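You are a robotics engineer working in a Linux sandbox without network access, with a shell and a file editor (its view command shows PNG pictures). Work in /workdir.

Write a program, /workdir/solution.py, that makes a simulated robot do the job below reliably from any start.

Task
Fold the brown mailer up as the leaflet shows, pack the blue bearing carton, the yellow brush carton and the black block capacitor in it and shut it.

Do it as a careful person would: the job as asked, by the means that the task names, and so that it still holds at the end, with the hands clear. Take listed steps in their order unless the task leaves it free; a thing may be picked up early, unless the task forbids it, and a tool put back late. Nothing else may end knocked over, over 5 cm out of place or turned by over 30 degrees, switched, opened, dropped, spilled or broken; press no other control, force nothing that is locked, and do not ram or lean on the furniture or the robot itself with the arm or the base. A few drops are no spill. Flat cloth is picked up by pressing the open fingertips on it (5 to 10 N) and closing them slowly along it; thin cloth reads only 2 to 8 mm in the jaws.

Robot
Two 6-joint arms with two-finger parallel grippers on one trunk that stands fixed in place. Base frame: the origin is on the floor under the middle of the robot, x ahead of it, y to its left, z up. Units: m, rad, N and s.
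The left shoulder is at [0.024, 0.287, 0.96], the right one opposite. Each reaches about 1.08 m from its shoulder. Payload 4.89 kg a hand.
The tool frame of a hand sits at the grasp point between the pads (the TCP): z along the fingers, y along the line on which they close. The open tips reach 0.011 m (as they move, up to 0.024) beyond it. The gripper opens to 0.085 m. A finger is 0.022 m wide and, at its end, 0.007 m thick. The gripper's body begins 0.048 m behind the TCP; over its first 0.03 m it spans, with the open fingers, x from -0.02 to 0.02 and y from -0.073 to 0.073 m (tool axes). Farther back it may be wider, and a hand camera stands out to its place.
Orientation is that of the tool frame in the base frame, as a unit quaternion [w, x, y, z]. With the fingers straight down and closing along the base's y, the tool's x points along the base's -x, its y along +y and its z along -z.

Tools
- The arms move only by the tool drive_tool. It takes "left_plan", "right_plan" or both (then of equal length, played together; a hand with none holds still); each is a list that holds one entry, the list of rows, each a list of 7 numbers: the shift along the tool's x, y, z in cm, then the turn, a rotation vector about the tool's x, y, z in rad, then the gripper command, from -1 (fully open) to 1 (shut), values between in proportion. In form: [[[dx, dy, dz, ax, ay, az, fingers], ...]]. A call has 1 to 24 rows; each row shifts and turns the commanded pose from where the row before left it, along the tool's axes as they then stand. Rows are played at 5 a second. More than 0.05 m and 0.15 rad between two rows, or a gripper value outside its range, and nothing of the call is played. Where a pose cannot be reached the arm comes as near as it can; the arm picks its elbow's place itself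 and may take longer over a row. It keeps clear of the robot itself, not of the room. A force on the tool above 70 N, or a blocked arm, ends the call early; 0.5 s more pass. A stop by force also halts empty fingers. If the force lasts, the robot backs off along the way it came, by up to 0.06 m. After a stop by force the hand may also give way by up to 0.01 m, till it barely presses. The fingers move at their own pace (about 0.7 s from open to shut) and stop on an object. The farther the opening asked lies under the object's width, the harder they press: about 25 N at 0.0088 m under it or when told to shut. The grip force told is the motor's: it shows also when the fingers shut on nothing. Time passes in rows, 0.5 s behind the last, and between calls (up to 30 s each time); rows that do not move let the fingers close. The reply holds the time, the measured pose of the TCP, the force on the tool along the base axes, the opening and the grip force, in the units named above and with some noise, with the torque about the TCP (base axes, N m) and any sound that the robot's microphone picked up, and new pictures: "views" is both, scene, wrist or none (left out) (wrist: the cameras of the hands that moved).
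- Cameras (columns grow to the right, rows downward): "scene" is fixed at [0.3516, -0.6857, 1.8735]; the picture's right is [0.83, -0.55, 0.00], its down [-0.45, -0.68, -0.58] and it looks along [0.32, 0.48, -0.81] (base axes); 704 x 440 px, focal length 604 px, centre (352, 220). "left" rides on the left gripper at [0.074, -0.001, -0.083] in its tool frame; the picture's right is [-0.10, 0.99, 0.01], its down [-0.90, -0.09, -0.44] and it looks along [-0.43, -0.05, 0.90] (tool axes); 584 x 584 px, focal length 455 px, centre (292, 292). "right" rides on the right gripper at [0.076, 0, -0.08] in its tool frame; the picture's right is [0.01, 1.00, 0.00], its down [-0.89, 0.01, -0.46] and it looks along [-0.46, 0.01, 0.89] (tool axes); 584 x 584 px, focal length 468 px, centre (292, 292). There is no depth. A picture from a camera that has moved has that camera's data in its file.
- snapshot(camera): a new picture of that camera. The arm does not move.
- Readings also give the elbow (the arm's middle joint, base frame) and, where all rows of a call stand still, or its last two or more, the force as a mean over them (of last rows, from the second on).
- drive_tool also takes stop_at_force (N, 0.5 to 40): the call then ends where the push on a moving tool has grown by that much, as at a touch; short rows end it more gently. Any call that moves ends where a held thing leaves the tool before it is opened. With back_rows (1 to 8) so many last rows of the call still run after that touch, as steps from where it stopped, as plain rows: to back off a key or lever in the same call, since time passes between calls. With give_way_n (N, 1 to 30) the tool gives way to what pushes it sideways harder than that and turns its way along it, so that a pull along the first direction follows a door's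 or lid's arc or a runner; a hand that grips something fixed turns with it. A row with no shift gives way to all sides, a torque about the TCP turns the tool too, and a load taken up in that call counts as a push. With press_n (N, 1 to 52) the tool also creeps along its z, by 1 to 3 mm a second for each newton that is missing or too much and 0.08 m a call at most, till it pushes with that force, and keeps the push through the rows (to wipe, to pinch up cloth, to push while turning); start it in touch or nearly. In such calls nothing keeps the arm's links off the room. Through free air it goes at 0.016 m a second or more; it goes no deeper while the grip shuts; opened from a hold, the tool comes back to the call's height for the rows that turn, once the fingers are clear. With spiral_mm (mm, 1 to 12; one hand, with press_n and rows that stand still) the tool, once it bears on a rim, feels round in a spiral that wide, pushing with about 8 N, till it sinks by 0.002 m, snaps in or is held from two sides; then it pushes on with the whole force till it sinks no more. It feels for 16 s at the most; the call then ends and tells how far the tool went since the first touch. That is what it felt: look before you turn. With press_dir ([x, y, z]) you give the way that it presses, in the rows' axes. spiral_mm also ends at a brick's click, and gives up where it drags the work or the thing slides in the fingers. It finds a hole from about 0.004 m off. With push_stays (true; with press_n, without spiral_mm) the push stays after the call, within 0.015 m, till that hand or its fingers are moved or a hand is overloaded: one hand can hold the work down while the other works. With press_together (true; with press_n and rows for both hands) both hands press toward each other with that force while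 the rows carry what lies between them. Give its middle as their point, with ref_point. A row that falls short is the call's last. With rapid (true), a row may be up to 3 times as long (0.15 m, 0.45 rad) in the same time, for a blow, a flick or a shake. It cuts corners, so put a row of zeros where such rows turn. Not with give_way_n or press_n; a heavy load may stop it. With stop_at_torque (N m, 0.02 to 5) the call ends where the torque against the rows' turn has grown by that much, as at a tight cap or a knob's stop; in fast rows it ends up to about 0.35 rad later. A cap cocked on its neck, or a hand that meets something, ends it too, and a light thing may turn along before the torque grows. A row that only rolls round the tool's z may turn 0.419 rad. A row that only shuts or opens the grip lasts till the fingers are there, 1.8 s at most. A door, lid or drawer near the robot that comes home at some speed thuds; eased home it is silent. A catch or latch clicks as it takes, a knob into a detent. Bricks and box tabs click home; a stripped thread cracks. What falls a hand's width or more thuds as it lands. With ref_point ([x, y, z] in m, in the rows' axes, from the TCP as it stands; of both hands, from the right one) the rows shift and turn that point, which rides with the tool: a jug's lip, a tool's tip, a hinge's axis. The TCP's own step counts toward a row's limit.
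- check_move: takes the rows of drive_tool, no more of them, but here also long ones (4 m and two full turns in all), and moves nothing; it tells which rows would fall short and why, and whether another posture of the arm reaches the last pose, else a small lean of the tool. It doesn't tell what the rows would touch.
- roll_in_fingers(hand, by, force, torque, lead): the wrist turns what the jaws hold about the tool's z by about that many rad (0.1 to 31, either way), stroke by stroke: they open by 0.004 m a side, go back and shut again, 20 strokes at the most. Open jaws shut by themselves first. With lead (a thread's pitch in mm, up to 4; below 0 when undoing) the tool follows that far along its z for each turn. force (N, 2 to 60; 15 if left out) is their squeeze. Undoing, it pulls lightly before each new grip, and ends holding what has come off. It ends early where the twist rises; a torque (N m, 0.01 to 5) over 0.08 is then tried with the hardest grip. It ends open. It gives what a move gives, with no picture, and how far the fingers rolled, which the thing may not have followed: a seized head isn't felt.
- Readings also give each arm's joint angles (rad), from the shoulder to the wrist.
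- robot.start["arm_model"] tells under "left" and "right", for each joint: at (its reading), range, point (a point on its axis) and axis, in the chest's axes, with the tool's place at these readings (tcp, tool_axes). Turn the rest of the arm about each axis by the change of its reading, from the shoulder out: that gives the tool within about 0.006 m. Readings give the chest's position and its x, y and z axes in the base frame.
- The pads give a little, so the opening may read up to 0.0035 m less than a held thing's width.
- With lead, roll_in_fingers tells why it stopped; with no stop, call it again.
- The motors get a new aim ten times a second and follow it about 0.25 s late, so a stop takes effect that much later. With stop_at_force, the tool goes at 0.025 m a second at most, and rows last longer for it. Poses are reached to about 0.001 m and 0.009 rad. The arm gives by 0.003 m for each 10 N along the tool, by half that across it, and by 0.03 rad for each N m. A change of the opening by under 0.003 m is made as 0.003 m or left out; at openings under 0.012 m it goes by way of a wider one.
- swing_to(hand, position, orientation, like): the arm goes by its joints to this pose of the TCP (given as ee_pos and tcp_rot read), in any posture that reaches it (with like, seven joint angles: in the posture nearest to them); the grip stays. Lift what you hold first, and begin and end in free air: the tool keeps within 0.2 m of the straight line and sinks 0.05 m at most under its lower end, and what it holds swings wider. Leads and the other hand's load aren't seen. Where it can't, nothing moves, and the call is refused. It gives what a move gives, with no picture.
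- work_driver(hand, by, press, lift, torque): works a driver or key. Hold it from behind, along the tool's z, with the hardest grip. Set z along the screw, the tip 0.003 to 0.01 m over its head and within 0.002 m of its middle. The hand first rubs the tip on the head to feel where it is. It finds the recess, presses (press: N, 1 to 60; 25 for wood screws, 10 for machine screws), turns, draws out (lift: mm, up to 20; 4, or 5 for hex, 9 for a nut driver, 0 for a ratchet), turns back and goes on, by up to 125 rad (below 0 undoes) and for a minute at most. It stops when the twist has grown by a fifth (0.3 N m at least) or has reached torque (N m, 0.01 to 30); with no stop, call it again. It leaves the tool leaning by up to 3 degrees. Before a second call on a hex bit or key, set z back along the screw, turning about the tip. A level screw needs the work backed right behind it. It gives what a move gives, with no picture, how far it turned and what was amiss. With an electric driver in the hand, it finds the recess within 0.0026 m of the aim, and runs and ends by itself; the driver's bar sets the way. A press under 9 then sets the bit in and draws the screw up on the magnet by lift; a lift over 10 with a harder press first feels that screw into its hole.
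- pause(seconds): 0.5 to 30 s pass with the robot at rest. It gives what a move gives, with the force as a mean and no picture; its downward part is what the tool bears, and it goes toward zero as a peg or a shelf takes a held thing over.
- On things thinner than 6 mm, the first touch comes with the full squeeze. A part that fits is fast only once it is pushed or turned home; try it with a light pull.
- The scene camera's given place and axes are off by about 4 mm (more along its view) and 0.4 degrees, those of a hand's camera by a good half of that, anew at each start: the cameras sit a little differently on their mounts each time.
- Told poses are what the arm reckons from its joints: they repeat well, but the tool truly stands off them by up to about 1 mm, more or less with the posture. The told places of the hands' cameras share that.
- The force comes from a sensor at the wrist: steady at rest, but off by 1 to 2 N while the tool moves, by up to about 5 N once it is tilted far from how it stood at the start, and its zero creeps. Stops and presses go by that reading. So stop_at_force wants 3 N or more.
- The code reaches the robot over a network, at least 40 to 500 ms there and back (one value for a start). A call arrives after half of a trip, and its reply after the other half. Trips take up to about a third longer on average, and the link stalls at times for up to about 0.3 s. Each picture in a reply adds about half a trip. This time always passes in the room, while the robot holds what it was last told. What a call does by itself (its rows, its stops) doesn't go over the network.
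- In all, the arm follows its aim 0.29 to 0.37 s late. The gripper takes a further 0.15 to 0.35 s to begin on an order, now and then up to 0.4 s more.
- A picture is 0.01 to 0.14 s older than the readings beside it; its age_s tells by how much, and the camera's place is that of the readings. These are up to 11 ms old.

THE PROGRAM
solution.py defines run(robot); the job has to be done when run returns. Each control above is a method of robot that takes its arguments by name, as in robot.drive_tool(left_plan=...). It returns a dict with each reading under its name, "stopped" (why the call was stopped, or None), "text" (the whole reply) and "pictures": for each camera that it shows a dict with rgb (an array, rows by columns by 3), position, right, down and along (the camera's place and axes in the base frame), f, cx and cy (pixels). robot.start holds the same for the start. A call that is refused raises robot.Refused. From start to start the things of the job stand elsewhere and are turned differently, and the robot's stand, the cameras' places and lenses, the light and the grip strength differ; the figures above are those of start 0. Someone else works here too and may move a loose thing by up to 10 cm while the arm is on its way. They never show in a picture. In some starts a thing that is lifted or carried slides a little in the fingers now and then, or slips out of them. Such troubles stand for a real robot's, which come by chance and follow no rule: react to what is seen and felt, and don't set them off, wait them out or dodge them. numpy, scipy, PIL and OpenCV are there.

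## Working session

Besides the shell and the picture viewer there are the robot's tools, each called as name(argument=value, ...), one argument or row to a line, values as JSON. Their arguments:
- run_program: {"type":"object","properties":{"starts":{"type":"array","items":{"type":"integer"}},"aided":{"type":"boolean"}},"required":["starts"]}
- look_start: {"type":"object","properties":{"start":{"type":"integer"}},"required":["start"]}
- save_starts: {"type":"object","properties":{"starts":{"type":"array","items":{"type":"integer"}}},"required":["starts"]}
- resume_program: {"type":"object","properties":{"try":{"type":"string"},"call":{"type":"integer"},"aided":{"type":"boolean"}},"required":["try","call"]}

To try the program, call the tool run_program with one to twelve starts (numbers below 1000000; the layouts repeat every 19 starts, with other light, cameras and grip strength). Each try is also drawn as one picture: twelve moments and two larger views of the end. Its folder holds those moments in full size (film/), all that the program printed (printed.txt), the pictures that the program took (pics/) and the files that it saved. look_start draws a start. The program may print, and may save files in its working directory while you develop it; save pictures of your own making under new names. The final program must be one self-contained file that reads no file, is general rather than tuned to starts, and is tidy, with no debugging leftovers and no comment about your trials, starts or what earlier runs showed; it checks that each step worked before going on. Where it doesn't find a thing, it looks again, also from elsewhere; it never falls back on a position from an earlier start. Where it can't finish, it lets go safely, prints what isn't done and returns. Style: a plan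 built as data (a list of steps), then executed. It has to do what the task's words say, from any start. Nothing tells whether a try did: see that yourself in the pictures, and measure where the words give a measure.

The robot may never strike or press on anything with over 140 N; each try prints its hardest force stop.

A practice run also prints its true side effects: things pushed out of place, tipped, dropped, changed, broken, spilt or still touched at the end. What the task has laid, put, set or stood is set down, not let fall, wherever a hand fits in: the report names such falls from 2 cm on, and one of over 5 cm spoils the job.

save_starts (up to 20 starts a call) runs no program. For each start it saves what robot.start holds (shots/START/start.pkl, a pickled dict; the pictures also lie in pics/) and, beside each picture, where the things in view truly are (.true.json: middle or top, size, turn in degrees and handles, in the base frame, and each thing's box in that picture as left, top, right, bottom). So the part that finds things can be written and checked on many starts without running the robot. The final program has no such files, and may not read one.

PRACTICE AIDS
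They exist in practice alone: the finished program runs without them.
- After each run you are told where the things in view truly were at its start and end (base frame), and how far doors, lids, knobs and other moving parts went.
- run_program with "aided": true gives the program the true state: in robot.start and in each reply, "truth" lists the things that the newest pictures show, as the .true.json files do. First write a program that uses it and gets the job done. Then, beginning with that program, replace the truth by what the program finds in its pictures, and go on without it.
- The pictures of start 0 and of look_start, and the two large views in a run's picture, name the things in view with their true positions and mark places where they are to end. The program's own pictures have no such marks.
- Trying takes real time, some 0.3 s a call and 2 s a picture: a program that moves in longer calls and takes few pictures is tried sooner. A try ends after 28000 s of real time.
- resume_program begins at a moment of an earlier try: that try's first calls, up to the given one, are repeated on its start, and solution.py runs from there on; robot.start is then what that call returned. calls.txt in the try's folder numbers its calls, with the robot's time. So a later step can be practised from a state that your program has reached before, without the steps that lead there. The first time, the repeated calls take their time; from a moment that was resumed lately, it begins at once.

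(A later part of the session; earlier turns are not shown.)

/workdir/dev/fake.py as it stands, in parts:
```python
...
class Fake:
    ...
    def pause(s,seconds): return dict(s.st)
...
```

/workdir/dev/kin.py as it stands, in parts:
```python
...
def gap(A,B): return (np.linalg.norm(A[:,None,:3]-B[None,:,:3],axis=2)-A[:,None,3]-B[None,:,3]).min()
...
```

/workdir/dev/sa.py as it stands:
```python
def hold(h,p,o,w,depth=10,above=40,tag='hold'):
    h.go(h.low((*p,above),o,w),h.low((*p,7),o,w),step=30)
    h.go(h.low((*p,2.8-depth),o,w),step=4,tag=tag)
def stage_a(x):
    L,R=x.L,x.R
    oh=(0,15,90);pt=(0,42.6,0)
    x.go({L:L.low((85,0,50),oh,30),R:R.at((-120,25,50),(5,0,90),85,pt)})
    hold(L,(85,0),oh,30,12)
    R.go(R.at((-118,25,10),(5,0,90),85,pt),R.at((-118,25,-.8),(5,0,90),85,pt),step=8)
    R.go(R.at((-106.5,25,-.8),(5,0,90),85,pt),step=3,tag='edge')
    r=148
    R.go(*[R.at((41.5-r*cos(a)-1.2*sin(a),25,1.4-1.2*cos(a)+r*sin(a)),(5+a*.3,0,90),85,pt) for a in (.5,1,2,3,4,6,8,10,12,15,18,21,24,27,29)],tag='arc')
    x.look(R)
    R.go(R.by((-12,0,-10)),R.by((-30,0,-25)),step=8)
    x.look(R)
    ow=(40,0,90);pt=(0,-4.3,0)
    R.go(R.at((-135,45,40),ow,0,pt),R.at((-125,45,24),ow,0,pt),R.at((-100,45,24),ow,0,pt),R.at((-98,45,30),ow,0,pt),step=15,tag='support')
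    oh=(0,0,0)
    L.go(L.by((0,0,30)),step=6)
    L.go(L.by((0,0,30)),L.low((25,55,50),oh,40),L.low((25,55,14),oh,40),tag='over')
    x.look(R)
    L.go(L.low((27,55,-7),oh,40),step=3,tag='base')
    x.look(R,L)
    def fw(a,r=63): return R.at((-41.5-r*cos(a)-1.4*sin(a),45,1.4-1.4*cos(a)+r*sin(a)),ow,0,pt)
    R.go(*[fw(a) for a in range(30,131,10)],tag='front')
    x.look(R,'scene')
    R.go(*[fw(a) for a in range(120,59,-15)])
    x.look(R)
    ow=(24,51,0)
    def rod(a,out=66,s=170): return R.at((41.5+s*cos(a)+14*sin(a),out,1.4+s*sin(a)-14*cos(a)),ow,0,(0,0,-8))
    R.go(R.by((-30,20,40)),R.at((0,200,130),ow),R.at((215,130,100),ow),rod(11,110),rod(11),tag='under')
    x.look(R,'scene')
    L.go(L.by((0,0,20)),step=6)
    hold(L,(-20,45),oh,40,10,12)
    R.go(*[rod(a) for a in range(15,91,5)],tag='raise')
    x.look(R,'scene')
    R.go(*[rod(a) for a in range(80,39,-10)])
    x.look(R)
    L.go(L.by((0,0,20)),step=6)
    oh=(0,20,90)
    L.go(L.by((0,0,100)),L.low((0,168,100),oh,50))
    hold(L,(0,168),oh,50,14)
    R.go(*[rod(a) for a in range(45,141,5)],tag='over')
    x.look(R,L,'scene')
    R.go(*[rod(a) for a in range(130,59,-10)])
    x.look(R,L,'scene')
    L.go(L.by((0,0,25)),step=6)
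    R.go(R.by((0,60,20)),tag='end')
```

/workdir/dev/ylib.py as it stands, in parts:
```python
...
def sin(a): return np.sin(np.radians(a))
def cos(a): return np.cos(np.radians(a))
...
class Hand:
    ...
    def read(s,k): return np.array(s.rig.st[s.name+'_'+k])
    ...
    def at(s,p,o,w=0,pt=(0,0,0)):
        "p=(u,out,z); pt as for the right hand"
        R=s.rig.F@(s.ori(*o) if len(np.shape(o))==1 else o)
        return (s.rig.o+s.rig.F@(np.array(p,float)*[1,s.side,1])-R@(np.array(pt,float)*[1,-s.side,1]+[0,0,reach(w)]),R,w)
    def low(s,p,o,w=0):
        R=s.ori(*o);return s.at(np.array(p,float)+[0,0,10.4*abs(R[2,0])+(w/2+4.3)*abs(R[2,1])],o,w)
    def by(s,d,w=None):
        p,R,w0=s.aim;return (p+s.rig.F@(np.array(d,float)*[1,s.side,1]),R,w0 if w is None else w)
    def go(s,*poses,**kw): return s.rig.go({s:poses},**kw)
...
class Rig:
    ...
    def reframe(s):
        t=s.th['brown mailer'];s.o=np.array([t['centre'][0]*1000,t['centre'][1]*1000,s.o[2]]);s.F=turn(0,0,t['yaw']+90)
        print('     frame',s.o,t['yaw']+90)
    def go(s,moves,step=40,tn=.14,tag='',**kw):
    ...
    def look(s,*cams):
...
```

run_program(
  starts=[0],
  aided=true,
)

```text
start 0: the program ran to its end; ended at 97 s after 47 calls; force stops 0; side effects: none; picture: runs/015_start0/film.png
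truly, at the start (base frame, m): brown mailer middle [0.726, 0.012, 0.729], turned -86.0 degrees; blue bearing carton middle [0.72, -0.328, 0.745], turned 178.0 degrees; brown mailer inside top [0.73, 0.012, 0.731], turned -86.0 degrees; yellow brush carton middle [0.824, -0.337, 0.745], turned -48.0 degrees; black block capacitor middle [0.916, -0.324, 0.746], turned -79.0 degrees; brown mailer left front ear middle [0.643, 0.119, 0.729], turned to -0.0 degrees (shut 90.0, open 0.0); brown mailer left outer wall middle [0.717, 0.146, 0.729], turned to -0.0 degrees (shut 90.0, open 0.0); brown mailer left wall top middle [0.714, 0.184, 0.729], turned to -0.0 degrees (shut 90.0, open 0.0); brown mailer front wall middle [0.649, 0.007, 0.729], turned to -0.0 degrees (shut 90.0, open 0.0); brown mailer left inner wall middle [0.711, 0.222, 0.729], turned to -0.0 degrees (shut 90.0, open 0.0); brown mailer left back ear middle [0.793, 0.13, 0.729], turned to 0.0 degrees (shut 90.0, open 0.0); brown mailer back wall middle [0.803, 0.017, 0.729], turned to -0.0 degrees (shut 90.0, open 0.0); brown mailer right front ear middle [0.658, -0.106, 0.729], turned to -0.0 degrees (shut 90.0, open 0.0); brown mailer left lid wing middle [0.868, 0.134, 0.729], turned to 0.0 degrees (shut 90.0, open 0.0); order board middle [0.816, -0.325, 0.733], turned -95.0 degrees; brown mailer right inner wall middle [0.74, -0.198, 0.729], turned to -0.0 degrees (shut 90.0, open 0.0)
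truly, at the end (base frame, m): brown mailer middle [0.733, 0.011, 0.732], turned -84.0 degrees; brown mailer inside top [0.737, 0.012, 0.733], turned -84.0 degrees; black block capacitor middle [0.916, -0.324, 0.746], turned -79.0 degrees; brown mailer left wall top middle [0.714, 0.183, 0.732], turned to -0.4 degrees (shut 90.0, open 0.0); brown mailer left inner wall middle [0.71, 0.221, 0.732], turned to 0.5 degrees (shut 90.0, open 0.0); brown mailer left outer wall middle [0.718, 0.144, 0.732], turned to -0.0 degrees (shut 90.0, open 0.0); brown mailer left front ear middle [0.646, 0.115, 0.737], turned to 0.0 degrees (shut 90.0, open 0.0); brown mailer left back ear middle [0.795, 0.131, 0.73], turned to 0.1 degrees (shut 90.0, open 0.0); brown mailer left lid wing middle [0.87, 0.139, 0.73], turned to 0.0 degrees (shut 90.0, open 0.0); brown mailer right lid wing middle [0.894, -0.084, 0.73], turned to 0.1 degrees (shut 90.0, open 0.0); brown mailer right back ear middle [0.819, -0.093, 0.73], turned to 0.0 degrees (shut 90.0, open 0.0); brown mailer front wall middle [0.656, 0.003, 0.737], turned to 0.1 degrees (shut 90.0, open 0.0); brown mailer back wall middle [0.809, 0.019, 0.73], turned to 4.6 degrees (shut 90.0, open 0.0); brown mailer right outer wall middle [0.747, -0.122, 0.732], turned to 0.1 degrees (shut 90.0, open 0.0); brown mailer right wall top middle [0.751, -0.161, 0.732], turned to -0.0 degrees (shut 90.0, open 0.0); brown mailer right inner wall middle [0.755, -0.198, 0.732], turned to -0.0 degrees (shut 90.0, open 0.0)
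truly, parts that move: brown mailer left front ear turns from 90 (shut) to 0 (open) degrees: -0 at the start, -0 to -0 on the way, 0 at the end; brown mailer left outer wall turns from 90 (shut) to 0 (open) degrees: -0 at the start, -0 to 0.7 on the way, -0 at the end; brown mailer left wall top turns from 90 (shut) to 0 (open) degrees: -0 at the start, -0.4 to -0 on the way, -0.4 at the end; brown mailer front wall turns from 90 (shut) to 0 (open) degrees: -0 at the start, -0.2 to 8.8 on the way, 0.1 at the end; brown mailer left inner wall turns from 90 (shut) to 0 (open) degrees: -0 at the start, -0 to 0.5 on the way, 0.5 at the end; brown mailer left back ear turns from 90 (shut) to 0 (open) degrees: 0 at the start, 0 to 0.1 on the way, 0.1 at the end; brown mailer back wall turns from 90 (shut) to 0 (open) degrees: -0 at the start, -0 to 23.3 on the way, 4.6 at the end; brown mailer right front ear turns from 90 (shut) to 0 (open) degrees: -0 at the start, -0 to -0 on the way, 0 at the end
hold t 7.6 L[85.5 0.2 5.1] F[-4.7 1.7 20.4] w31.3 R[-77.7 -25.1 54.2] F[-0.6 -0.4 0. ] w85.3
edge t 12.5 L[87.5 0.5 5.1] F[ 0.9 1.2 19.4] w31.0 R[-66.9 -25.2  3.8] F[-10.9 -1.9  3.8] w85.7
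arc t 16.7 L[87.9 0.4 5.2] F[ 1.9 1.6 19.8] w31.7 R[-48.8 -25.4 81.6] F[-7. -0.4 0.6] w85.7
     box [ 7.  -0.5 18.5] 4.0 24 FW=9 BW=23 RO=2
     box [ 4.  -0.3  4.5] 4.0 4 BW=4 RO=1
support t 24.0 L[87.9 0.4 5.1] F[ 1.5 1.5 19.7] w31.7 R[-101.  -45.  27.3] F[-2.1 -0.8 0.7] w0.0
   ! ['stopped in row 5 (left hand): the held thing left the tool; the commanded pose is now the measured one']
over t 30.0 L[25.1 55. 13.8] F[-0.6 0.3 0.5] w39.6 R[-100.7 -45.  26.9] F[-1.8 -0.6 0.6] w0.0
     box [ 2.  -0.1  5.5] 4.0 4 BW=4 LO=1 RO=1
base t 33.5 L[26.8 54.5 2.4] F[-6.7 0.7 18.1] w41.0 R[-101.1 -45.  27.4] F[-1.7 -0.6 0.7] w0.0
     box [ 2.  -0.1  1.5] 4.0 0 BW=5
front t 38.6 L[27. 54.4 2.4] F[-7.2 0.7 18.8] w41.0 R[ -5.5 -45.1 48.7] F[-1.6 -0.7 0.2] w0.0
     box [ 2.  -0.1  1.5] 4.0 0 BW=5
     box [ 3.  -0.2  1.5] 4.0 0 BW=5
under t 52.6 L[28.2 54.7 2.3] F[-3.3 0.8 17.2] w41.0 R[214.4 -59.7 15.9] F[-2.1 -1. -2.3] w0.0
     box [ 5.9 -1.4  1.5] 6.0 0 BW=3 LID=-2
   ! ['stopped in row 4 (left hand): the held thing left the tool; the commanded pose is now the measured one']
hold t 59.9 L[-19.9 44.4  2.4] F[-6.2 2. 21.1] w41.8 R[214.6 -60.3 15.4] F[-1.5 -0.8 -2.8] w0.0
raise t 65.3 L[-19.7 44.4  2.4] F[-6.  1.7 21.1] w41.8 R[ 58.1 -59.8 168. ] F[-2.1 -0.4 -2.5] w0.0
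     box [ 5.9 -1.4  1.5] 6.0 0 BW=4 LID=-2
     box [ 5.9 -1.4  1.5] 6.0 0 BW=4 LID=-2
   ! ['stopped in row 4 (left hand): the held thing left the tool; the commanded pose is now the measured one']
hold t 80.4 L[ 1.1 168.  6. ] F[-2.8 0.4 29.1] w53.3 R[183.2 -59.5 96.3] F[-2.3 -0.5 -2.5] w0.0
over t 85.6 L[ 1. 168.  6.] F[-3.  0.7 29.2] w53.3 R[-77.7 -59.7 118. ] F[-2. -1.1 -2.4] w0.0
     box [ 5.9 -1.4  1.5] 6.0 0 BW=5 LID=-2
     box [ 5.9 -1.4  1.5] 6.0 0 BW=5 LID=-2
   ! ['stopped in row 5 (left hand): the held thing left the tool; the commanded pose is now the measured one']
end t 96.9 L[ -0. 167.6 17.2] F[0.7 0.4 0.6] w49.7 R[ 142. -119.9 157.3] F[-2.3 -0.9 -3.5] w0.0
```

```bash
cd /workdir
python3 - <<'E'
s=open('/workdir/dev/sa.py').read()
s=s.replace("""    h.go(h.low((*p,2.8-depth),o,w),step=4,tag=tag)
""","""    press(h,4.2+depth,tag,depth)
def press(h,dz,tag='',depth=10):
    p,R,w=h.aim;d=p[:2]-[60,420*h.side];d/=np.linalg.norm(d)
    h.go((p-[*(d*depth*.22),dz],R,w),step=4,tag=tag)
def release(h,dz=20):
    w=h.aim[2];h.go(h.by((0,0,dz),min(85,w+6) if w else 0),step=4)
""")
s=s.replace("21,24,27,29)],tag='arc')","21,24,27,30,32)],tag='arc')")
s=s.replace("""    R.go(R.by((-12,0,-10)),R.by((-30,0,-25)),step=8)
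""","""    R.go(*[R.at((41.5-r*cos(a)-1.2*sin(a),25,1.4-1.2*cos(a)+r*sin(a)),(5+a*.3,0,90),85,pt) for a,r in ((28,148),(24,148),(21,148),(18,149),(16,150),(15,151),(14,153),(13,156),(13,160),(13,170))])
""")
s=s.replace("L.go(L.by((0,0,30)),step=6)","release(L)").replace("L.go(L.by((0,0,20)),step=6)","release(L)").replace("L.go(L.by((0,0,25)),step=6)","release(L,25)")
s=s.replace("r=148","r=149").replace("-106.5","-107.5")
open('/workdir/dev/sa.py','w').write(s)
E
(cat dev/ylib.py dev/sa.py; echo "def run(robot): stage_a(Rig(robot,(726,12,727.5,4)))") > solution.py
```

```text
(no output)
```

run_program(
  starts=[0],
  aided=true,
)

```text
start 0: the program ran to its end; ended at 100 s after 47 calls; force stops 0; side effects: none; picture: runs/016_start0/film.png
truly, at the start (base frame, m): brown mailer middle [0.726, 0.012, 0.729], turned -86.0 degrees; blue bearing carton middle [0.72, -0.328, 0.745], turned 178.0 degrees; brown mailer inside top [0.73, 0.012, 0.731], turned -86.0 degrees; yellow brush carton middle [0.824, -0.337, 0.745], turned -48.0 degrees; black block capacitor middle [0.916, -0.324, 0.746], turned -79.0 degrees; brown mailer left front ear middle [0.643, 0.119, 0.729], turned to -0.0 degrees (shut 90.0, open 0.0); brown mailer left outer wall middle [0.717, 0.146, 0.729], turned to -0.0 degrees (shut 90.0, open 0.0); brown mailer left wall top middle [0.714, 0.184, 0.729], turned to -0.0 degrees (shut 90.0, open 0.0); brown mailer front wall middle [0.649, 0.007, 0.729], turned to -0.0 degrees (shut 90.0, open 0.0); brown mailer left inner wall middle [0.711, 0.222, 0.729], turned to -0.0 degrees (shut 90.0, open 0.0); brown mailer left back ear middle [0.793, 0.13, 0.729], turned to 0.0 degrees (shut 90.0, open 0.0); brown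 mailer back wall middle [0.803, 0.017, 0.729], turned to -0.0 degrees (shut 90.0, open 0.0); brown mailer right front ear middle [0.658, -0.106, 0.729], turned to -0.0 degrees (shut 90.0, open 0.0); brown mailer left lid wing middle [0.868, 0.134, 0.729], turned to 0.0 degrees (shut 90.0, open 0.0); order board middle [0.816, -0.325, 0.733], turned -95.0 degrees; brown mailer right inner wall middle [0.74, -0.198, 0.729], turned to -0.0 degrees (shut 90.0, open 0.0)
truly, at the end (base frame, m): brown mailer middle [0.732, 0.026, 0.729], turned -80.0 degrees; brown mailer inside top [0.736, 0.027, 0.731], turned -80.0 degrees; black block capacitor middle [0.916, -0.324, 0.746], turned -79.0 degrees; brown mailer left wall top middle [0.701, 0.196, 0.729], turned to 0.2 degrees (shut 90.0, open 0.0); brown mailer left outer wall middle [0.708, 0.158, 0.729], turned to -0.0 degrees (shut 90.0, open 0.0); brown mailer left inner wall middle [0.695, 0.234, 0.73], turned to -0.0 degrees (shut 90.0, open 0.0); brown mailer left back ear middle [0.777, 0.149, 0.752], turned to 0.1 degrees (shut 90.0, open 0.0); brown mailer left front ear middle [0.638, 0.124, 0.73], turned to 1.3 degrees (shut 90.0, open 0.0); brown mailer right lid wing middle [0.871, -0.062, 0.803], turned to 0.0 degrees (shut 90.0, open 0.0); brown mailer left lid wing middle [0.831, 0.158, 0.803], turned to 0.0 degrees (shut 90.0, open 0.0); brown mailer right back ear middle [0.817, -0.073, 0.752], turned to 0.1 degrees (shut 90.0, open 0.0); brown mailer back wall middle [0.798, 0.038, 0.753], turned to 42.5 degrees (shut 90.0, open 0.0); brown mailer tuck flap middle [0.904, 0.057, 0.854], turned to 1.3 degrees (shut 90.0, open 0.0); brown mailer front wall middle [0.656, 0.013, 0.73], turned to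 1.0 degrees (shut 90.0, open 0.0); brown mailer lid middle [0.853, 0.048, 0.805], turned to 0.8 degrees (shut 90.0, open 0.0); brown mailer right wall top middle [0.762, -0.144, 0.73], turned to -0.1 degrees (shut 90.0, open 0.0)
truly, parts that move: brown mailer left front ear turns from 90 (shut) to 0 (open) degrees: -0 at the start, -0 to 1.3 on the way, 1.3 at the end; brown mailer left outer wall turns from 90 (shut) to 0 (open) degrees: -0 at the start, -0.1 to 2 on the way, -0 at the end; brown mailer left wall top turns from 90 (shut) to 0 (open) degrees: -0 at the start, -0 to 0.9 on the way, 0.2 at the end; brown mailer front wall turns from 90 (shut) to 0 (open) degrees: -0 at the start, -0 to 9.5 on the way, 1 at the end; brown mailer left inner wall turns from 90 (shut) to 0 (open) degrees: -0 at the start, -0 to -0 on the way, -0 at the end; brown mailer left back ear turns from 90 (shut) to 0 (open) degrees: 0 at the start, 0 to 0.1 on the way, 0.1 at the end; brown mailer back wall turns from 90 (shut) to 0 (open) degrees: -0 at the start, -0 to 90.6 on the way, 42.5 at the end; brown mailer right front ear turns from 90 (shut) to 0 (open) degrees: -0 at the start, -0 to -0 on the way, -0 at the end
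hold t 7.6 L[84.5 0.4 5.2] F[-1.5 -1.7 21.5] w31.0 R[-77.7 -25.2 54.2] F[-0.6 -0.4 0. ] w85.3
edge t 12.5 L[85.6 1.1 5. ] F[ 1.9 -0.8 20.5] w31.3 R[-68.7 -24.8  3.8] F[-12.  -1.6  3.7] w85.7
arc t 16.9 L[85.9 1.1 5. ] F[ 2.6 -0.8 21. ] w31.7 R[-46.3 -25.2 90.1] F[-6.1 0.  0.3] w85.3
     box [ 6.1  0.6 20.5] 4.0 27 FW=10 BW=26 RO=2
     box [ 2.  -0.1  8.5] 4.0 9 FW=1 BW=8 RO=2
support t 25.2 L[87.1 1.7 4.8] F[ 5.6 -0.3 19. ] w32.4 R[-106.  -45.7  28. ] F[-18.5 -4.7  3.7] w0.0
over t 31.7 L[25.5 54.8 14. ] F[-0.9 -0.2 0.3] w40.3 R[-100.4 -44.8  27.2] F[-2. -0.2 0.2] w0.0
     box [13.1  1.1  8.5] 5.0 10 FW=1 BW=9 LO=1 RO=1
base t 35.3 L[27. 54.5 2.6] F[-7.3 0.3 18.7] w41.8 R[-100.9 -44.8  27.6] F[-1.9 -0.6 0.3] w0.0
     box [13.1  1.1  1.5] 5.0 0 FW=1 BW=9
front t 40.2 L[27.1 54.5 2.7] F[-7.6 0.3 18.9] w42.1 R[ -5.1 -44.9 48.9] F[-1. -0.6 0.4] w0.0
     box [13.1  1.1  1.5] 5.0 0 FW=1 BW=9
     box [13.1  1.1  1.5] 5.0 0 FW=1 BW=9
under t 53.3 L[27.3 55.9 2.8] F[-9.1 3.1 20.5] w42.5 R[219. -64.8 17.4] F[ 10.4 -10.4 -0.5] w0.0
     box [11.5  7.2  1.5] 8.0 0 FW=1 BW=9
hold t 61.3 L[-19.8 45.7  2.5] F[-0.7 0.2 20.6] w42.5 R[214.7 -59.9 16.5] F[-2. -1.4 -2.7] w0.0
raise t 65.8 L[-18.8 45.9  2.5] F[ 1.4 1.6 20.1] w42.5 R[ 59.3 -59.8 167.6] F[-0. -1.7 -2.5] w0.0
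     box [ 8.9 12.4  1.5] 10.0 0 FW=1 BW=91 LID=8 TUCK=2
     box [ 8.9 12.4  1.5] 10.0 0 FW=1 BW=43 LID=1 TUCK=1
hold t 81.7 L[ 0.1 167.9  5.9] F[-2.4 -4.1 28.6] w53.6 R[183.5 -59.8 96.2] F[-2.4 -0.6 -2.7] w0.0
over t 88.0 L[ -0.2 168.  5.9] F[-1.7 -5.3 28.7] w53.6 R[-76.5 -59.6 117.1] F[-1.7 -0.8 -2.7] w0.0
     box [ 7.9 12.5  1.5] 10.0 0 FW=1 BW=43 LID=1 LFE=1
     box [ 7.9 12.5  1.5] 10.0 0 FW=1 BW=43 LID=1 TUCK=1 LFE=1 LT=1
end t 100.0 L[ -2. 170.  18.5] F[0. 0.1 0.4] w57.6 R[ 142.7 -118.8 157.7] F[-1.7 -0.4 -2.9] w0.0
```

```bash
cd /workdir
python3 - <<'E'
s=open('/workdir/dev/sa.py').read()
s=s.replace("def stage_a","def wait(x,t): x.st=x.r.pause(seconds=t)\ndef stage_a")
s=s.replace("tag='arc')","tag='arc');wait(x,5)").replace("tag='front')","tag='front');wait(x,8)").replace("range(45,141,5)],tag='over')","range(45,141,5)],tag='over');wait(x,8)")
s=s.replace("range(30,131,10)","range(30,141,10)")
s=s.replace("L.go(L.low((27,55,-7),oh,40),step=3,tag='base')","L.go(L.low((29,55,4),oh,40),step=3);press(L,11,'base')")
s=s.replace("    x.look(R,L)\n    def fw","    x.look(R,L);x.reframe()\n    def fw").replace("    x.look(R)\n    ow=(24","    x.look(R);x.reframe()\n    ow=(24").replace("    x.look(R)\n    ow=(40","    x.look(R);x.reframe()\n    ow=(40")
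s=s.replace("out=66","out=62")
open('/workdir/dev/sa.py','w').write(s)
E
(cat dev/ylib.py dev/sa.py; echo "def run(robot): stage_a(Rig(robot,(726,12,727.5,4)))") > solution.py
```

```text
(no output)
```

run_program(
  starts=[0],
  aided=true,
)

```text
start 0: the program ran to its end; ended at 126 s after 51 calls; force stops 0; side effects: none; picture: runs/017_start0/film.png
truly, at the start (base frame, m): brown mailer middle [0.726, 0.012, 0.729], turned -86.0 degrees; blue bearing carton middle [0.72, -0.328, 0.745], turned 178.0 degrees; brown mailer inside top [0.73, 0.012, 0.731], turned -86.0 degrees; yellow brush carton middle [0.824, -0.337, 0.745], turned -48.0 degrees; black block capacitor middle [0.916, -0.324, 0.746], turned -79.0 degrees; brown mailer left front ear middle [0.643, 0.119, 0.729], turned to -0.0 degrees (shut 90.0, open 0.0); brown mailer left outer wall middle [0.717, 0.146, 0.729], turned to -0.0 degrees (shut 90.0, open 0.0); brown mailer left wall top middle [0.714, 0.184, 0.729], turned to -0.0 degrees (shut 90.0, open 0.0); brown mailer front wall middle [0.649, 0.007, 0.729], turned to -0.0 degrees (shut 90.0, open 0.0); brown mailer left inner wall middle [0.711, 0.222, 0.729], turned to -0.0 degrees (shut 90.0, open 0.0); brown mailer left back ear middle [0.793, 0.13, 0.729], turned to 0.0 degrees (shut 90.0, open 0.0); brown mailer back wall middle [0.803, 0.017, 0.729], turned to -0.0 degrees (shut 90.0, open 0.0); brown mailer right front ear middle [0.658, -0.106, 0.729], turned to -0.0 degrees (shut 90.0, open 0.0); brown mailer left lid wing middle [0.868, 0.134, 0.729], turned to 0.0 degrees (shut 90.0, open 0.0); order board middle [0.816, -0.325, 0.733], turned -95.0 degrees; brown mailer right inner wall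 middle [0.74, -0.198, 0.729], turned to -0.0 degrees (shut 90.0, open 0.0)
truly, at the end (base frame, m): brown mailer middle [0.737, 0.022, 0.729], turned -81.0 degrees; brown mailer inside top [0.741, 0.022, 0.731], turned -81.0 degrees; black block capacitor middle [0.916, -0.324, 0.746], turned -79.0 degrees; brown mailer left wall top middle [0.711, 0.193, 0.729], turned to 0.0 degrees (shut 90.0, open 0.0); brown mailer left outer wall middle [0.717, 0.154, 0.729], turned to -0.0 degrees (shut 90.0, open 0.0); brown mailer left inner wall middle [0.705, 0.23, 0.729], turned to 0.0 degrees (shut 90.0, open 0.0); brown mailer left back ear middle [0.768, 0.141, 0.762], turned to -1.4 degrees (shut 90.0, open 0.0); brown mailer right lid wing middle [0.817, -0.079, 0.836], turned to 0.1 degrees (shut 90.0, open 0.0); brown mailer left front ear middle [0.646, 0.122, 0.73], turned to 1.4 degrees (shut 90.0, open 0.0); brown mailer left lid wing middle [0.788, 0.142, 0.835], turned to -13.2 degrees (shut 90.0, open 0.0); brown mailer tuck flap middle [0.812, 0.034, 0.909], turned to 1.4 degrees (shut 90.0, open 0.0); brown mailer right back ear middle [0.803, -0.082, 0.762], turned to -1.4 degrees (shut 90.0, open 0.0); brown mailer lid middle [0.8, 0.032, 0.838], turned to 1.3 degrees (shut 90.0, open 0.0); brown mailer back wall middle [0.786, 0.029, 0.764], turned to 78.2 degrees (shut 90.0, open 0.0); brown mailer front wall middle [0.662, 0.01, 0.73], turned to 0.8 degrees (shut 90.0, open 0.0); brown mailer right outer wall middle [0.758, -0.111, 0.73], turned to 0.2 degrees (shut 90.0, open 0.0)
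truly, parts that move: brown mailer left front ear turns from 90 (shut) to 0 (open) degrees: -0 at the start, -0 to 1.4 on the way, 1.4 at the end; brown mailer left outer wall turns from 90 (shut) to 0 (open) degrees: -0 at the start, -0 to 2.3 on the way, -0 at the end; brown mailer left wall top turns from 90 (shut) to 0 (open) degrees: -0 at the start, -0 to 0.3 on the way, 0 at the end; brown mailer front wall turns from 90 (shut) to 0 (open) degrees: -0 at the start, -0 to 9.5 on the way, 0.8 at the end; brown mailer left inner wall turns from 90 (shut) to 0 (open) degrees: -0 at the start, -0 to -0 on the way, 0 at the end; brown mailer left back ear turns from 90 (shut) to 0 (open) degrees: 0 at the start, -1.6 to 0.1 on the way, -1.4 at the end; brown mailer back wall turns from 90 (shut) to 0 (open) degrees: -0 at the start, -0 to 135.6 on the way, 78.2 at the end; brown mailer right front ear turns from 90 (shut) to 0 (open) degrees: -0 at the start, -0 to -0 on the way, -0 at the end
hold t 7.6 L[84.5 0.4 5.2] F[-1.5 -1.7 21.5] w31.0 R[-77.7 -25.2 54.2] F[-0.6 -0.4 0. ] w85.3
edge t 12.5 L[85.6 1.1 5. ] F[ 1.9 -0.8 20.5] w31.3 R[-68.7 -24.8  3.8] F[-12.  -1.6  3.7] w85.7
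arc t 16.9 L[85.9 1.1 5. ] F[ 2.6 -0.8 21. ] w31.7 R[-46.3 -25.2 90.1] F[-6.1 0.  0.3] w85.3
     box [ 6.1  0.6 20.5] 4.0 27 FW=10 BW=26 RO=2
     box [ 3.  -0.2  9.5] 4.0 11 FW=1 BW=11 RO=2
     frame [729.   12.  727.5] 4.0
support t 31.2 L[84.7 2.4 4.8] F[ 7.5 0.3 17.9] w32.4 R[-106.8 -45.8  27.8] F[-20.7 -5.3  4.4] w0.0
over t 38.6 L[25.3 55.7 14. ] F[-0.8 0.1 0.3] w40.0 R[-101.  -44.9  27.1] F[-1.8 -0.6 -0.1] w0.0
     box [11.1  1.2 10.5] 5.0 12 FW=2 BW=12
base t 43.3 L[29. 55.3 2.3] F[-1.2 0.2 18.8] w41.8 R[-101.4 -44.9  27.5] F[-1.8 -0.7 0.3] w0.0
     box [11.1  1.2  1.5] 6.0 0 FW=1 BW=10
     frame [740.   14.  727.5] 6.0
front t 48.6 L[19.7 53.4 2.3] F[-1.  0.3 18.9] w41.8 R[ 2.5 -45.2 40.6] F[-2.1 -0.6 0.8] w0.0
     box [0.  0.  1.5] 6.0 0 FW=1 BW=10
     box [0.  0.  1.5] 6.0 0 FW=1 BW=10
     frame [740.   14.  727.5] 6.0
under t 70.9 L[19.5 54.1 2.4] F[-2.  1.5 19.2] w42.1 R[216.2 -59.2 18. ] F[ 4. -8.9 -2.2] w0.0
     box [1.1 0.9 1.5] 7.0 0 FW=1 BW=16 LID=2
hold t 78.7 L[-20.  45.7  2.4] F[-1.6 0.7 20.5] w41.8 R[214.6 -56.  16.3] F[-1.5 -1.1 -2.9] w0.0
raise t 83.2 L[-19.4 46.4  2.2] F[ 0.5 1.1 19.8] w41.8 R[ 58.8 -55.7 167.8] F[-1.1 -1.9 -3.7] w0.0
     box [0.6 6.  1.5] 9.0 0 FW=1 BW=88 LID=8 TUCK=2
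     box [0.6 6.  1.5] 9.0 0 FW=1 BW=44 LID=1 TUCK=2
hold t 99.0 L[ -0.8 168.2  5.9] F[-0.9 -4. 29. ] w53.3 R[184.1 -56.  96.5] F[-2. -0.1 -2.6] w0.0
over t 105.2 L[ -1.1 168.5  5.8] F[-1.7 -3.1 29.3] w53.3 R[-76.3 -55.5 117.6] F[-1.2 -1.4 -2. ] w0.0
     box [-2.3  7.3  1.5] 9.0 0 FW=1 LID=8 TUCK=1 LFE=1 LBE=-2 RBE=-2 LW=-13
     box [-2.3  7.3  1.5] 9.0 0 FW=1 BW=78 LID=1 TUCK=1 LFE=1 LBE=-1 RBE=-1 LW=-13
end t 126.1 L[ -2.8 170.  18.1] F[0.1 0.2 0. ] w56.5 R[ 142.4 -115.  157.1] F[-2.1 -0.7 -3. ] w0.0
```

```bash
cd /workdir
python3 - <<'E'
s=open('/workdir/dev/sa.py').read()
s=s.replace("21,24,27,30,32)]","21,24,27,30,34,38,42,46,50)]")
s=s.replace("((28,149),(24,149),(21,149),(18,149),(16,150),(15,151),(14,153),(13,156),(13,160),(13,170))","XX").replace("((28,148),(24,148),(21,148),(18,149),(16,150),(15,151),(14,153),(13,156),(13,160),(13,170))","((44,149),(38,149),(32,149),(27,149),(24,149.5),(23,150),(22,151),(21,153),(21,156),(21,160),(21,170))")
s=s.replace("R.at((-135,45,40),ow,0,pt),R.at((-125,45,24),ow,0,pt),R.at((-100,45,24),ow,0,pt),R.at((-98,45,30),ow,0,pt)","R.at((-135,45,50),ow,0,pt),R.at((-120,45,15),ow,0,pt),R.at((-92,45,15),ow,0,pt)")
s=s.replace("range(30,141,10)","range(20,141,10)").replace("rod(11,110),rod(11)","rod(13,110),rod(13)")
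s=s.replace("    x.look(R)\n    release(L)\n    oh=(0,20","    x.look(R);x.reframe()\n    release(L)\n    oh=(0,20").replace("(0,168","(0,180")
open('/workdir/dev/sa.py','w').write(s)
E
cat dev/sa.py | tail -42; (cat dev/ylib.py dev/sa.py; echo "def run(robot): stage_a(Rig(robot,(726,12,727.5,4)))") > solution.py
```

```text
    x.go({L:L.low((85,0,50),oh,30),R:R.at((-120,25,50),(5,0,90),85,pt)})
    hold(L,(85,0),oh,30,12)
    R.go(R.at((-118,25,10),(5,0,90),85,pt),R.at((-118,25,-.8),(5,0,90),85,pt),step=8)
    R.go(R.at((-107.5,25,-.8),(5,0,90),85,pt),step=3,tag='edge')
    r=149
    R.go(*[R.at((41.5-r*cos(a)-1.2*sin(a),25,1.4-1.2*cos(a)+r*sin(a)),(5+a*.3,0,90),85,pt) for a in (.5,1,2,3,4,6,8,10,12,15,18,21,24,27,30,34,38,42,46,50)],tag='arc');wait(x,5)
    x.look(R)
    R.go(*[R.at((41.5-r*cos(a)-1.2*sin(a),25,1.4-1.2*cos(a)+r*sin(a)),(5+a*.3,0,90),85,pt) for a,r in ((44,149),(38,149),(32,149),(27,149),(24,149.5),(23,150),(22,151),(21,153),(21,156),(21,160),(21,170))])
    x.look(R);x.reframe()
    ow=(40,0,90);pt=(0,-4.3,0)
    R.go(R.at((-135,45,50),ow,0,pt),R.at((-120,45,15),ow,0,pt),R.at((-92,45,15),ow,0,pt),step=15,tag='support')
    oh=(0,0,0)
    release(L)
    L.go(L.by((0,0,30)),L.low((25,55,50),oh,40),L.low((25,55,14),oh,40),tag='over')
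    x.look(R)
    L.go(L.low((29,55,4),oh,40),step=3);press(L,11,'base')
    x.look(R,L);x.reframe()
    def fw(a,r=63): return R.at((-41.5-r*cos(a)-1.4*sin(a),45,1.4-1.4*cos(a)+r*sin(a)),ow,0,pt)
    R.go(*[fw(a) for a in range(20,141,10)],tag='front');wait(x,8)
    x.look(R,'scene')
    R.go(*[fw(a) for a in range(120,59,-15)])
    x.look(R);x.reframe()
    ow=(24,51,0)
    def rod(a,out=62,s=170): return R.at((41.5+s*cos(a)+14*sin(a),out,1.4+s*sin(a)-14*cos(a)),ow,0,(0,0,-8))
    R.go(R.by((-30,20,40)),R.at((0,200,130),ow),R.at((215,130,100),ow),rod(13,110),rod(13),tag='under')
    x.look(R,'scene')
    release(L)
    hold(L,(-20,45),oh,40,10,12)
    R.go(*[rod(a) for a in range(15,91,5)],tag='raise')
    x.look(R,'scene')
    R.go(*[rod(a) for a in range(80,39,-10)])
    x.look(R);x.reframe()
    release(L)
    oh=(0,20,90)
    L.go(L.by((0,0,100)),L.low((0,180,100),oh,50))
    hold(L,(0,180),oh,50,14)
    R.go(*[rod(a) for a in range(45,141,5)],tag='over');wait(x,8)
    x.look(R,L,'scene')
    R.go(*[rod(a) for a in range(130,59,-10)])
    x.look(R,L,'scene')
    release(L,25)
    R.go(R.by((0,60,20)),tag='end')
```

run_program(
  starts=[0],
  aided=true,
)

```text
start 0: the program ran to its end; ended at 127 s after 51 calls; force stops 0; side effects: none; picture: runs/018_start0/film.png
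truly, at the start (base frame, m): brown mailer middle [0.726, 0.012, 0.729], turned -86.0 degrees; blue bearing carton middle [0.72, -0.328, 0.745], turned 178.0 degrees; brown mailer inside top [0.73, 0.012, 0.731], turned -86.0 degrees; yellow brush carton middle [0.824, -0.337, 0.745], turned -48.0 degrees; black block capacitor middle [0.916, -0.324, 0.746], turned -79.0 degrees; brown mailer left front ear middle [0.643, 0.119, 0.729], turned to -0.0 degrees (shut 90.0, open 0.0); brown mailer left outer wall middle [0.717, 0.146, 0.729], turned to -0.0 degrees (shut 90.0, open 0.0); brown mailer left wall top middle [0.714, 0.184, 0.729], turned to -0.0 degrees (shut 90.0, open 0.0); brown mailer front wall middle [0.649, 0.007, 0.729], turned to -0.0 degrees (shut 90.0, open 0.0); brown mailer left inner wall middle [0.711, 0.222, 0.729], turned to -0.0 degrees (shut 90.0, open 0.0); brown mailer left back ear middle [0.793, 0.13, 0.729], turned to 0.0 degrees (shut 90.0, open 0.0); brown mailer back wall middle [0.803, 0.017, 0.729], turned to -0.0 degrees (shut 90.0, open 0.0); brown mailer right front ear middle [0.658, -0.106, 0.729], turned to -0.0 degrees (shut 90.0, open 0.0); brown mailer left lid wing middle [0.868, 0.134, 0.729], turned to 0.0 degrees (shut 90.0, open 0.0); order board middle [0.816, -0.325, 0.733], turned -95.0 degrees; brown mailer right inner wall middle [0.74, -0.198, 0.729], turned to -0.0 degrees (shut 90.0, open 0.0)
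truly, at the end (base frame, m): brown mailer middle [0.731, 0.018, 0.729], turned -80.0 degrees; brown mailer inside top [0.735, 0.019, 0.731], turned -80.0 degrees; black block capacitor middle [0.916, -0.324, 0.746], turned -79.0 degrees; brown mailer left wall top middle [0.701, 0.188, 0.729], turned to -0.1 degrees (shut 90.0, open 0.0); brown mailer left inner wall middle [0.695, 0.226, 0.729], turned to 0.1 degrees (shut 90.0, open 0.0); brown mailer left outer wall middle [0.708, 0.15, 0.729], turned to 0.0 degrees (shut 90.0, open 0.0); brown mailer left back ear middle [0.76, 0.138, 0.762], turned to -1.5 degrees (shut 90.0, open 0.0); brown mailer left front ear middle [0.666, 0.121, 0.763], turned to -0.9 degrees (shut 90.0, open 0.0); brown mailer right lid wing middle [0.813, -0.081, 0.836], turned to 0.1 degrees (shut 90.0, open 0.0); brown mailer left lid wing middle [0.774, 0.139, 0.836], turned to 0.0 degrees (shut 90.0, open 0.0); brown mailer tuck flap middle [0.806, 0.031, 0.909], turned to 1.4 degrees (shut 90.0, open 0.0); brown mailer right back ear middle [0.799, -0.084, 0.762], turned to -1.5 degrees (shut 90.0, open 0.0); brown mailer lid middle [0.794, 0.029, 0.838], turned to 1.3 degrees (shut 90.0, open 0.0); brown mailer back wall middle [0.779, 0.027, 0.764], turned to 78.1 degrees (shut 90.0, open 0.0); brown mailer front wall middle [0.685, 0.01, 0.764], turned to 81.5 degrees (shut 90.0, open 0.0); brown mailer right outer wall middle [0.755, -0.114, 0.729], turned to 0.0 degrees (shut 90.0, open 0.0)
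truly, parts that move: brown mailer left front ear turns from 90 (shut) to 0 (open) degrees: -0 at the start, -5.9 to -0 on the way, -0.9 at the end; brown mailer left outer wall turns from 90 (shut) to 0 (open) degrees: -0 at the start, -0 to 3.6 on the way, 0 at the end; brown mailer left wall top turns from 90 (shut) to 0 (open) degrees: -0 at the start, -0.5 to -0 on the way, -0.1 at the end; brown mailer front wall turns from 90 (shut) to 0 (open) degrees: -0 at the start, -0 to 137.9 on the way, 81.5 at the end; brown mailer left inner wall turns from 90 (shut) to 0 (open) degrees: -0 at the start, -0 to 0.6 on the way, 0.1 at the end; brown mailer left back ear turns from 90 (shut) to 0 (open) degrees: 0 at the start, -1.5 to 0.1 on the way, -1.5 at the end; brown mailer back wall turns from 90 (shut) to 0 (open) degrees: -0 at the start, -0 to 135.5 on the way, 78.1 at the end; brown mailer right front ear turns from 90 (shut) to 0 (open) degrees: -0 at the start, -5.9 to -0 on the way, -0.9 at the end
hold t 8.5 L[84.2 0.1 5.2] F[-0.4 -1.5 21.1] w31.0 R[-77.2 -25.8 54.8] F[-0.3 -0.3 0. ] w85.3
edge t 13.3 L[85.2 1.2 5.4] F[ 1.6 -1.2 20.4] w31.3 R[-68.5 -25.7  4. ] F[-11.7 -1.5  4.2] w85.7
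arc t 18.7 L[85.6 1.2 5.5] F[ 2.7 -1.4 20.5] w32.0 R[-16.6 -26. 131.6] F[-5.7 -3.  3.1] w85.7
     box [14.   0.  31.5] 4.0 45 FW=9 BW=45 LO=3
     box [ 5.1  0.6 16.5] 4.0 21 FW=1 BW=21 RO=3
     frame [731.   13.  727.5] 4.0
support t 33.9 L[80.6 0.6 5.3] F[ 2. -1.3 20.2] w31.7 R[-94.7 -45.6 11.8] F[-1.8 -1.3 0.2] w0.0
over t 40.4 L[25.4 54.9 13.8] F[-0.3 0.2 0.7] w39.6 R[-94.4 -45.4 11.4] F[-1.8 -0.8 0.2] w0.0
     box [ 0.   0.  16.5] 4.0 21 FW=1 BW=20 LO=1 RO=1
base t 45.1 L[28.9 54.3 6.1] F[-4.9 -0.5 25.7] w42.1 R[-94.8 -45.6 11.1] F[-3. -1.9 -2.7] w0.0
     box [ 0.9 -1.1  9.5] 6.0 10 FW=13 BW=20 LO=2 RO=2
     frame [732.   12.  727.5] 6.0
front t 50.4 L[30.3 54.7 2.2] F[-1.2 -1.3 17. ] w41.0 R[ 1.5 -44.9 42. ] F[-7.2 -1.  4.1] w0.0
     box [ 0.9 -1.1  1.5] 7.0 0 FW=138 BW=20 LFE=-6 RFE=-6
     box [ 0.9 -1.1  1.5] 7.0 0 FW=82 BW=20 LFE=-1 RFE=-1
     frame [733.   11.  727.5] 7.0
under t 72.2 L[30.5 56.2 2.6] F[-2.2 0.9 17.9] w41.0 R[215. -59.  22.2] F[ 2. -8.1 -2.1] w0.0
     box [1.1 0.9 1.5] 8.0 0 FW=82 BW=19 LFE=-1
hold t 80.1 L[-19.9 45.3  2.6] F[-2.8 0.1 20.4] w42.1 R[214. -55.9 21.4] F[-2.1 -0.8 -2.9] w0.0
raise t 84.5 L[-18.9 46.1  2.3] F[-0.1 1.3 20.9] w42.1 R[ 59.1 -56.6 166.5] F[-0.5 -3.2 -3.6] w0.0
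     box [1.5 3.8 1.5] 9.0 0 FW=82 BW=89 LID=8 TUCK=1 LFE=-1 RFE=-1
     box [1.5 3.8 1.5] 9.0 0 FW=82 BW=45 LID=1 TUCK=2 LFE=-1 RFE=-1
     frame [734.   15.  727.5] 9.0
hold t 100.3 L[ 0.3 180.  5.8] F[-1.7 -1.7 29.6] w54.0 R[179.8 -66.3 95.8] F[-2.4 0.1 -3.2] w0.0
over t 105.6 L[ 0.3 180.  5.7] F[-1.5 -1.7 29.3] w54.0 R[-76.3 -56.4 117. ] F[-1.3 -0.8 -1.9] w0.0
     box [-1.7  2.3  1.5] 10.0 0 FW=82 LID=7 TUCK=1 LFE=-1 LBE=-2 RFE=-1 RBE=-2
     box [-1.7  2.3  1.5] 10.0 0 FW=82 BW=78 LID=1 TUCK=1 LFE=-1 LBE=-2 RBE=-2
end t 126.6 L[ -1.8 181.6 17.8] F[-0.3 0.1 0.3] w54.7 R[ 142.4 -116.  156.8] F[-1.6 -0.4 -3.7] w0.0
```

```bash
cd /workdir && python3 - <<'E'
s=open('/workdir/dev/sa.py').read()
i=s.index('def stage_a')
open('/workdir/dev/ylib.py','a').write(s[:i]);open('/workdir/dev/sa.py','w').write(s[i:])
E
cat > dev/sb.py <<'E'
def ears(x,W,H,fw=81.5,bw=78):
    oh=(0,8,0)
    x.go({H:[H.low((0,45,130),oh,40)],W:[W.at((-75,125,130),(8,0,90))]})
    hold(H,(0,45),oh,40,10)
    for e,wall,fwd,path in ((-1,fw,8,[(-14,18),(0,18)]+[(22*sin(a)-1.4*cos(a),22*cos(a)+1.4*sin(a)-10*max(0,cos(a))) for a in range(20,161,20)]),
                             (1,bw,22,[(-14,44),(-14,33)]+[(-14+36*sin(a),33*cos(a)) for a in (5,10,20,30,45,60,75)]+[(25*sin(a)-1.4*cos(a),25*cos(a)+1.4*sin(a)) for a in range(100,161,20)])):
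        z=22;o=(fwd,0,90);pt=(-10.4,-e*13,-8)
        def at(du,dv,z=z): return W.at((e*(41.5+22/np.tan(np.radians(wall))-du),94.9+dv,z),o,0,pt)
        W.go(at(path[0][0]+(40 if e>0 else 0),path[0][1]+(15 if e>0 else 0),100),at(path[0][0]+(30 if e>0 else 0),path[0][1]+(10 if e>0 else 0),30),at(*path[0]),step=25)
        W.go(at(*path[1]),step=4,tag='ear touch')
        W.go(*[at(*p) for p in path[2:]],step=6,tag='ear in');wait(x,5)
        x.look(W,H)
        W.go(at(30,-8),at(52,-8),at(52,-8,100),step=12)
        x.look(W)
    release(H);H.go(H.by((0,0,110)),tag='ears done')
    x.reframe()
def stage_b(x):
    L,R=x.L,x.R
    x.go({R:[R.at((120,200,160),(10,20,45)),R.at((-20,190,160),(8,0,90))],L:[L.by((0,10,120))]})
    ears(x,R,L)
    ears(x,L,R)
E
(cat dev/ylib.py dev/sb.py; echo "def run(robot): stage_b(Rig(robot,(731,18,727.5,10)))") > solution.py; NS=[0] python3 dev/fake.py stage_b
```

```text
Traceback (most recent call last):
  File "/workdir/dev/fake.py", line 34, in <module>
    for a in sys.argv[1:]: exec(a if '(' in a else a+'(x)',g,{'x':x})
                           ~~~~^^^^^^^^^^^^^^^^^^^^^^^^^^^^^^^^^^^^^^
  File "<string>", line 1, in <module>
  File "<string>", line 111, in stage_b
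  File "<string>", line 107, in ears
  File "<string>", line 49, in reframe
KeyError: 'brown mailer'
```

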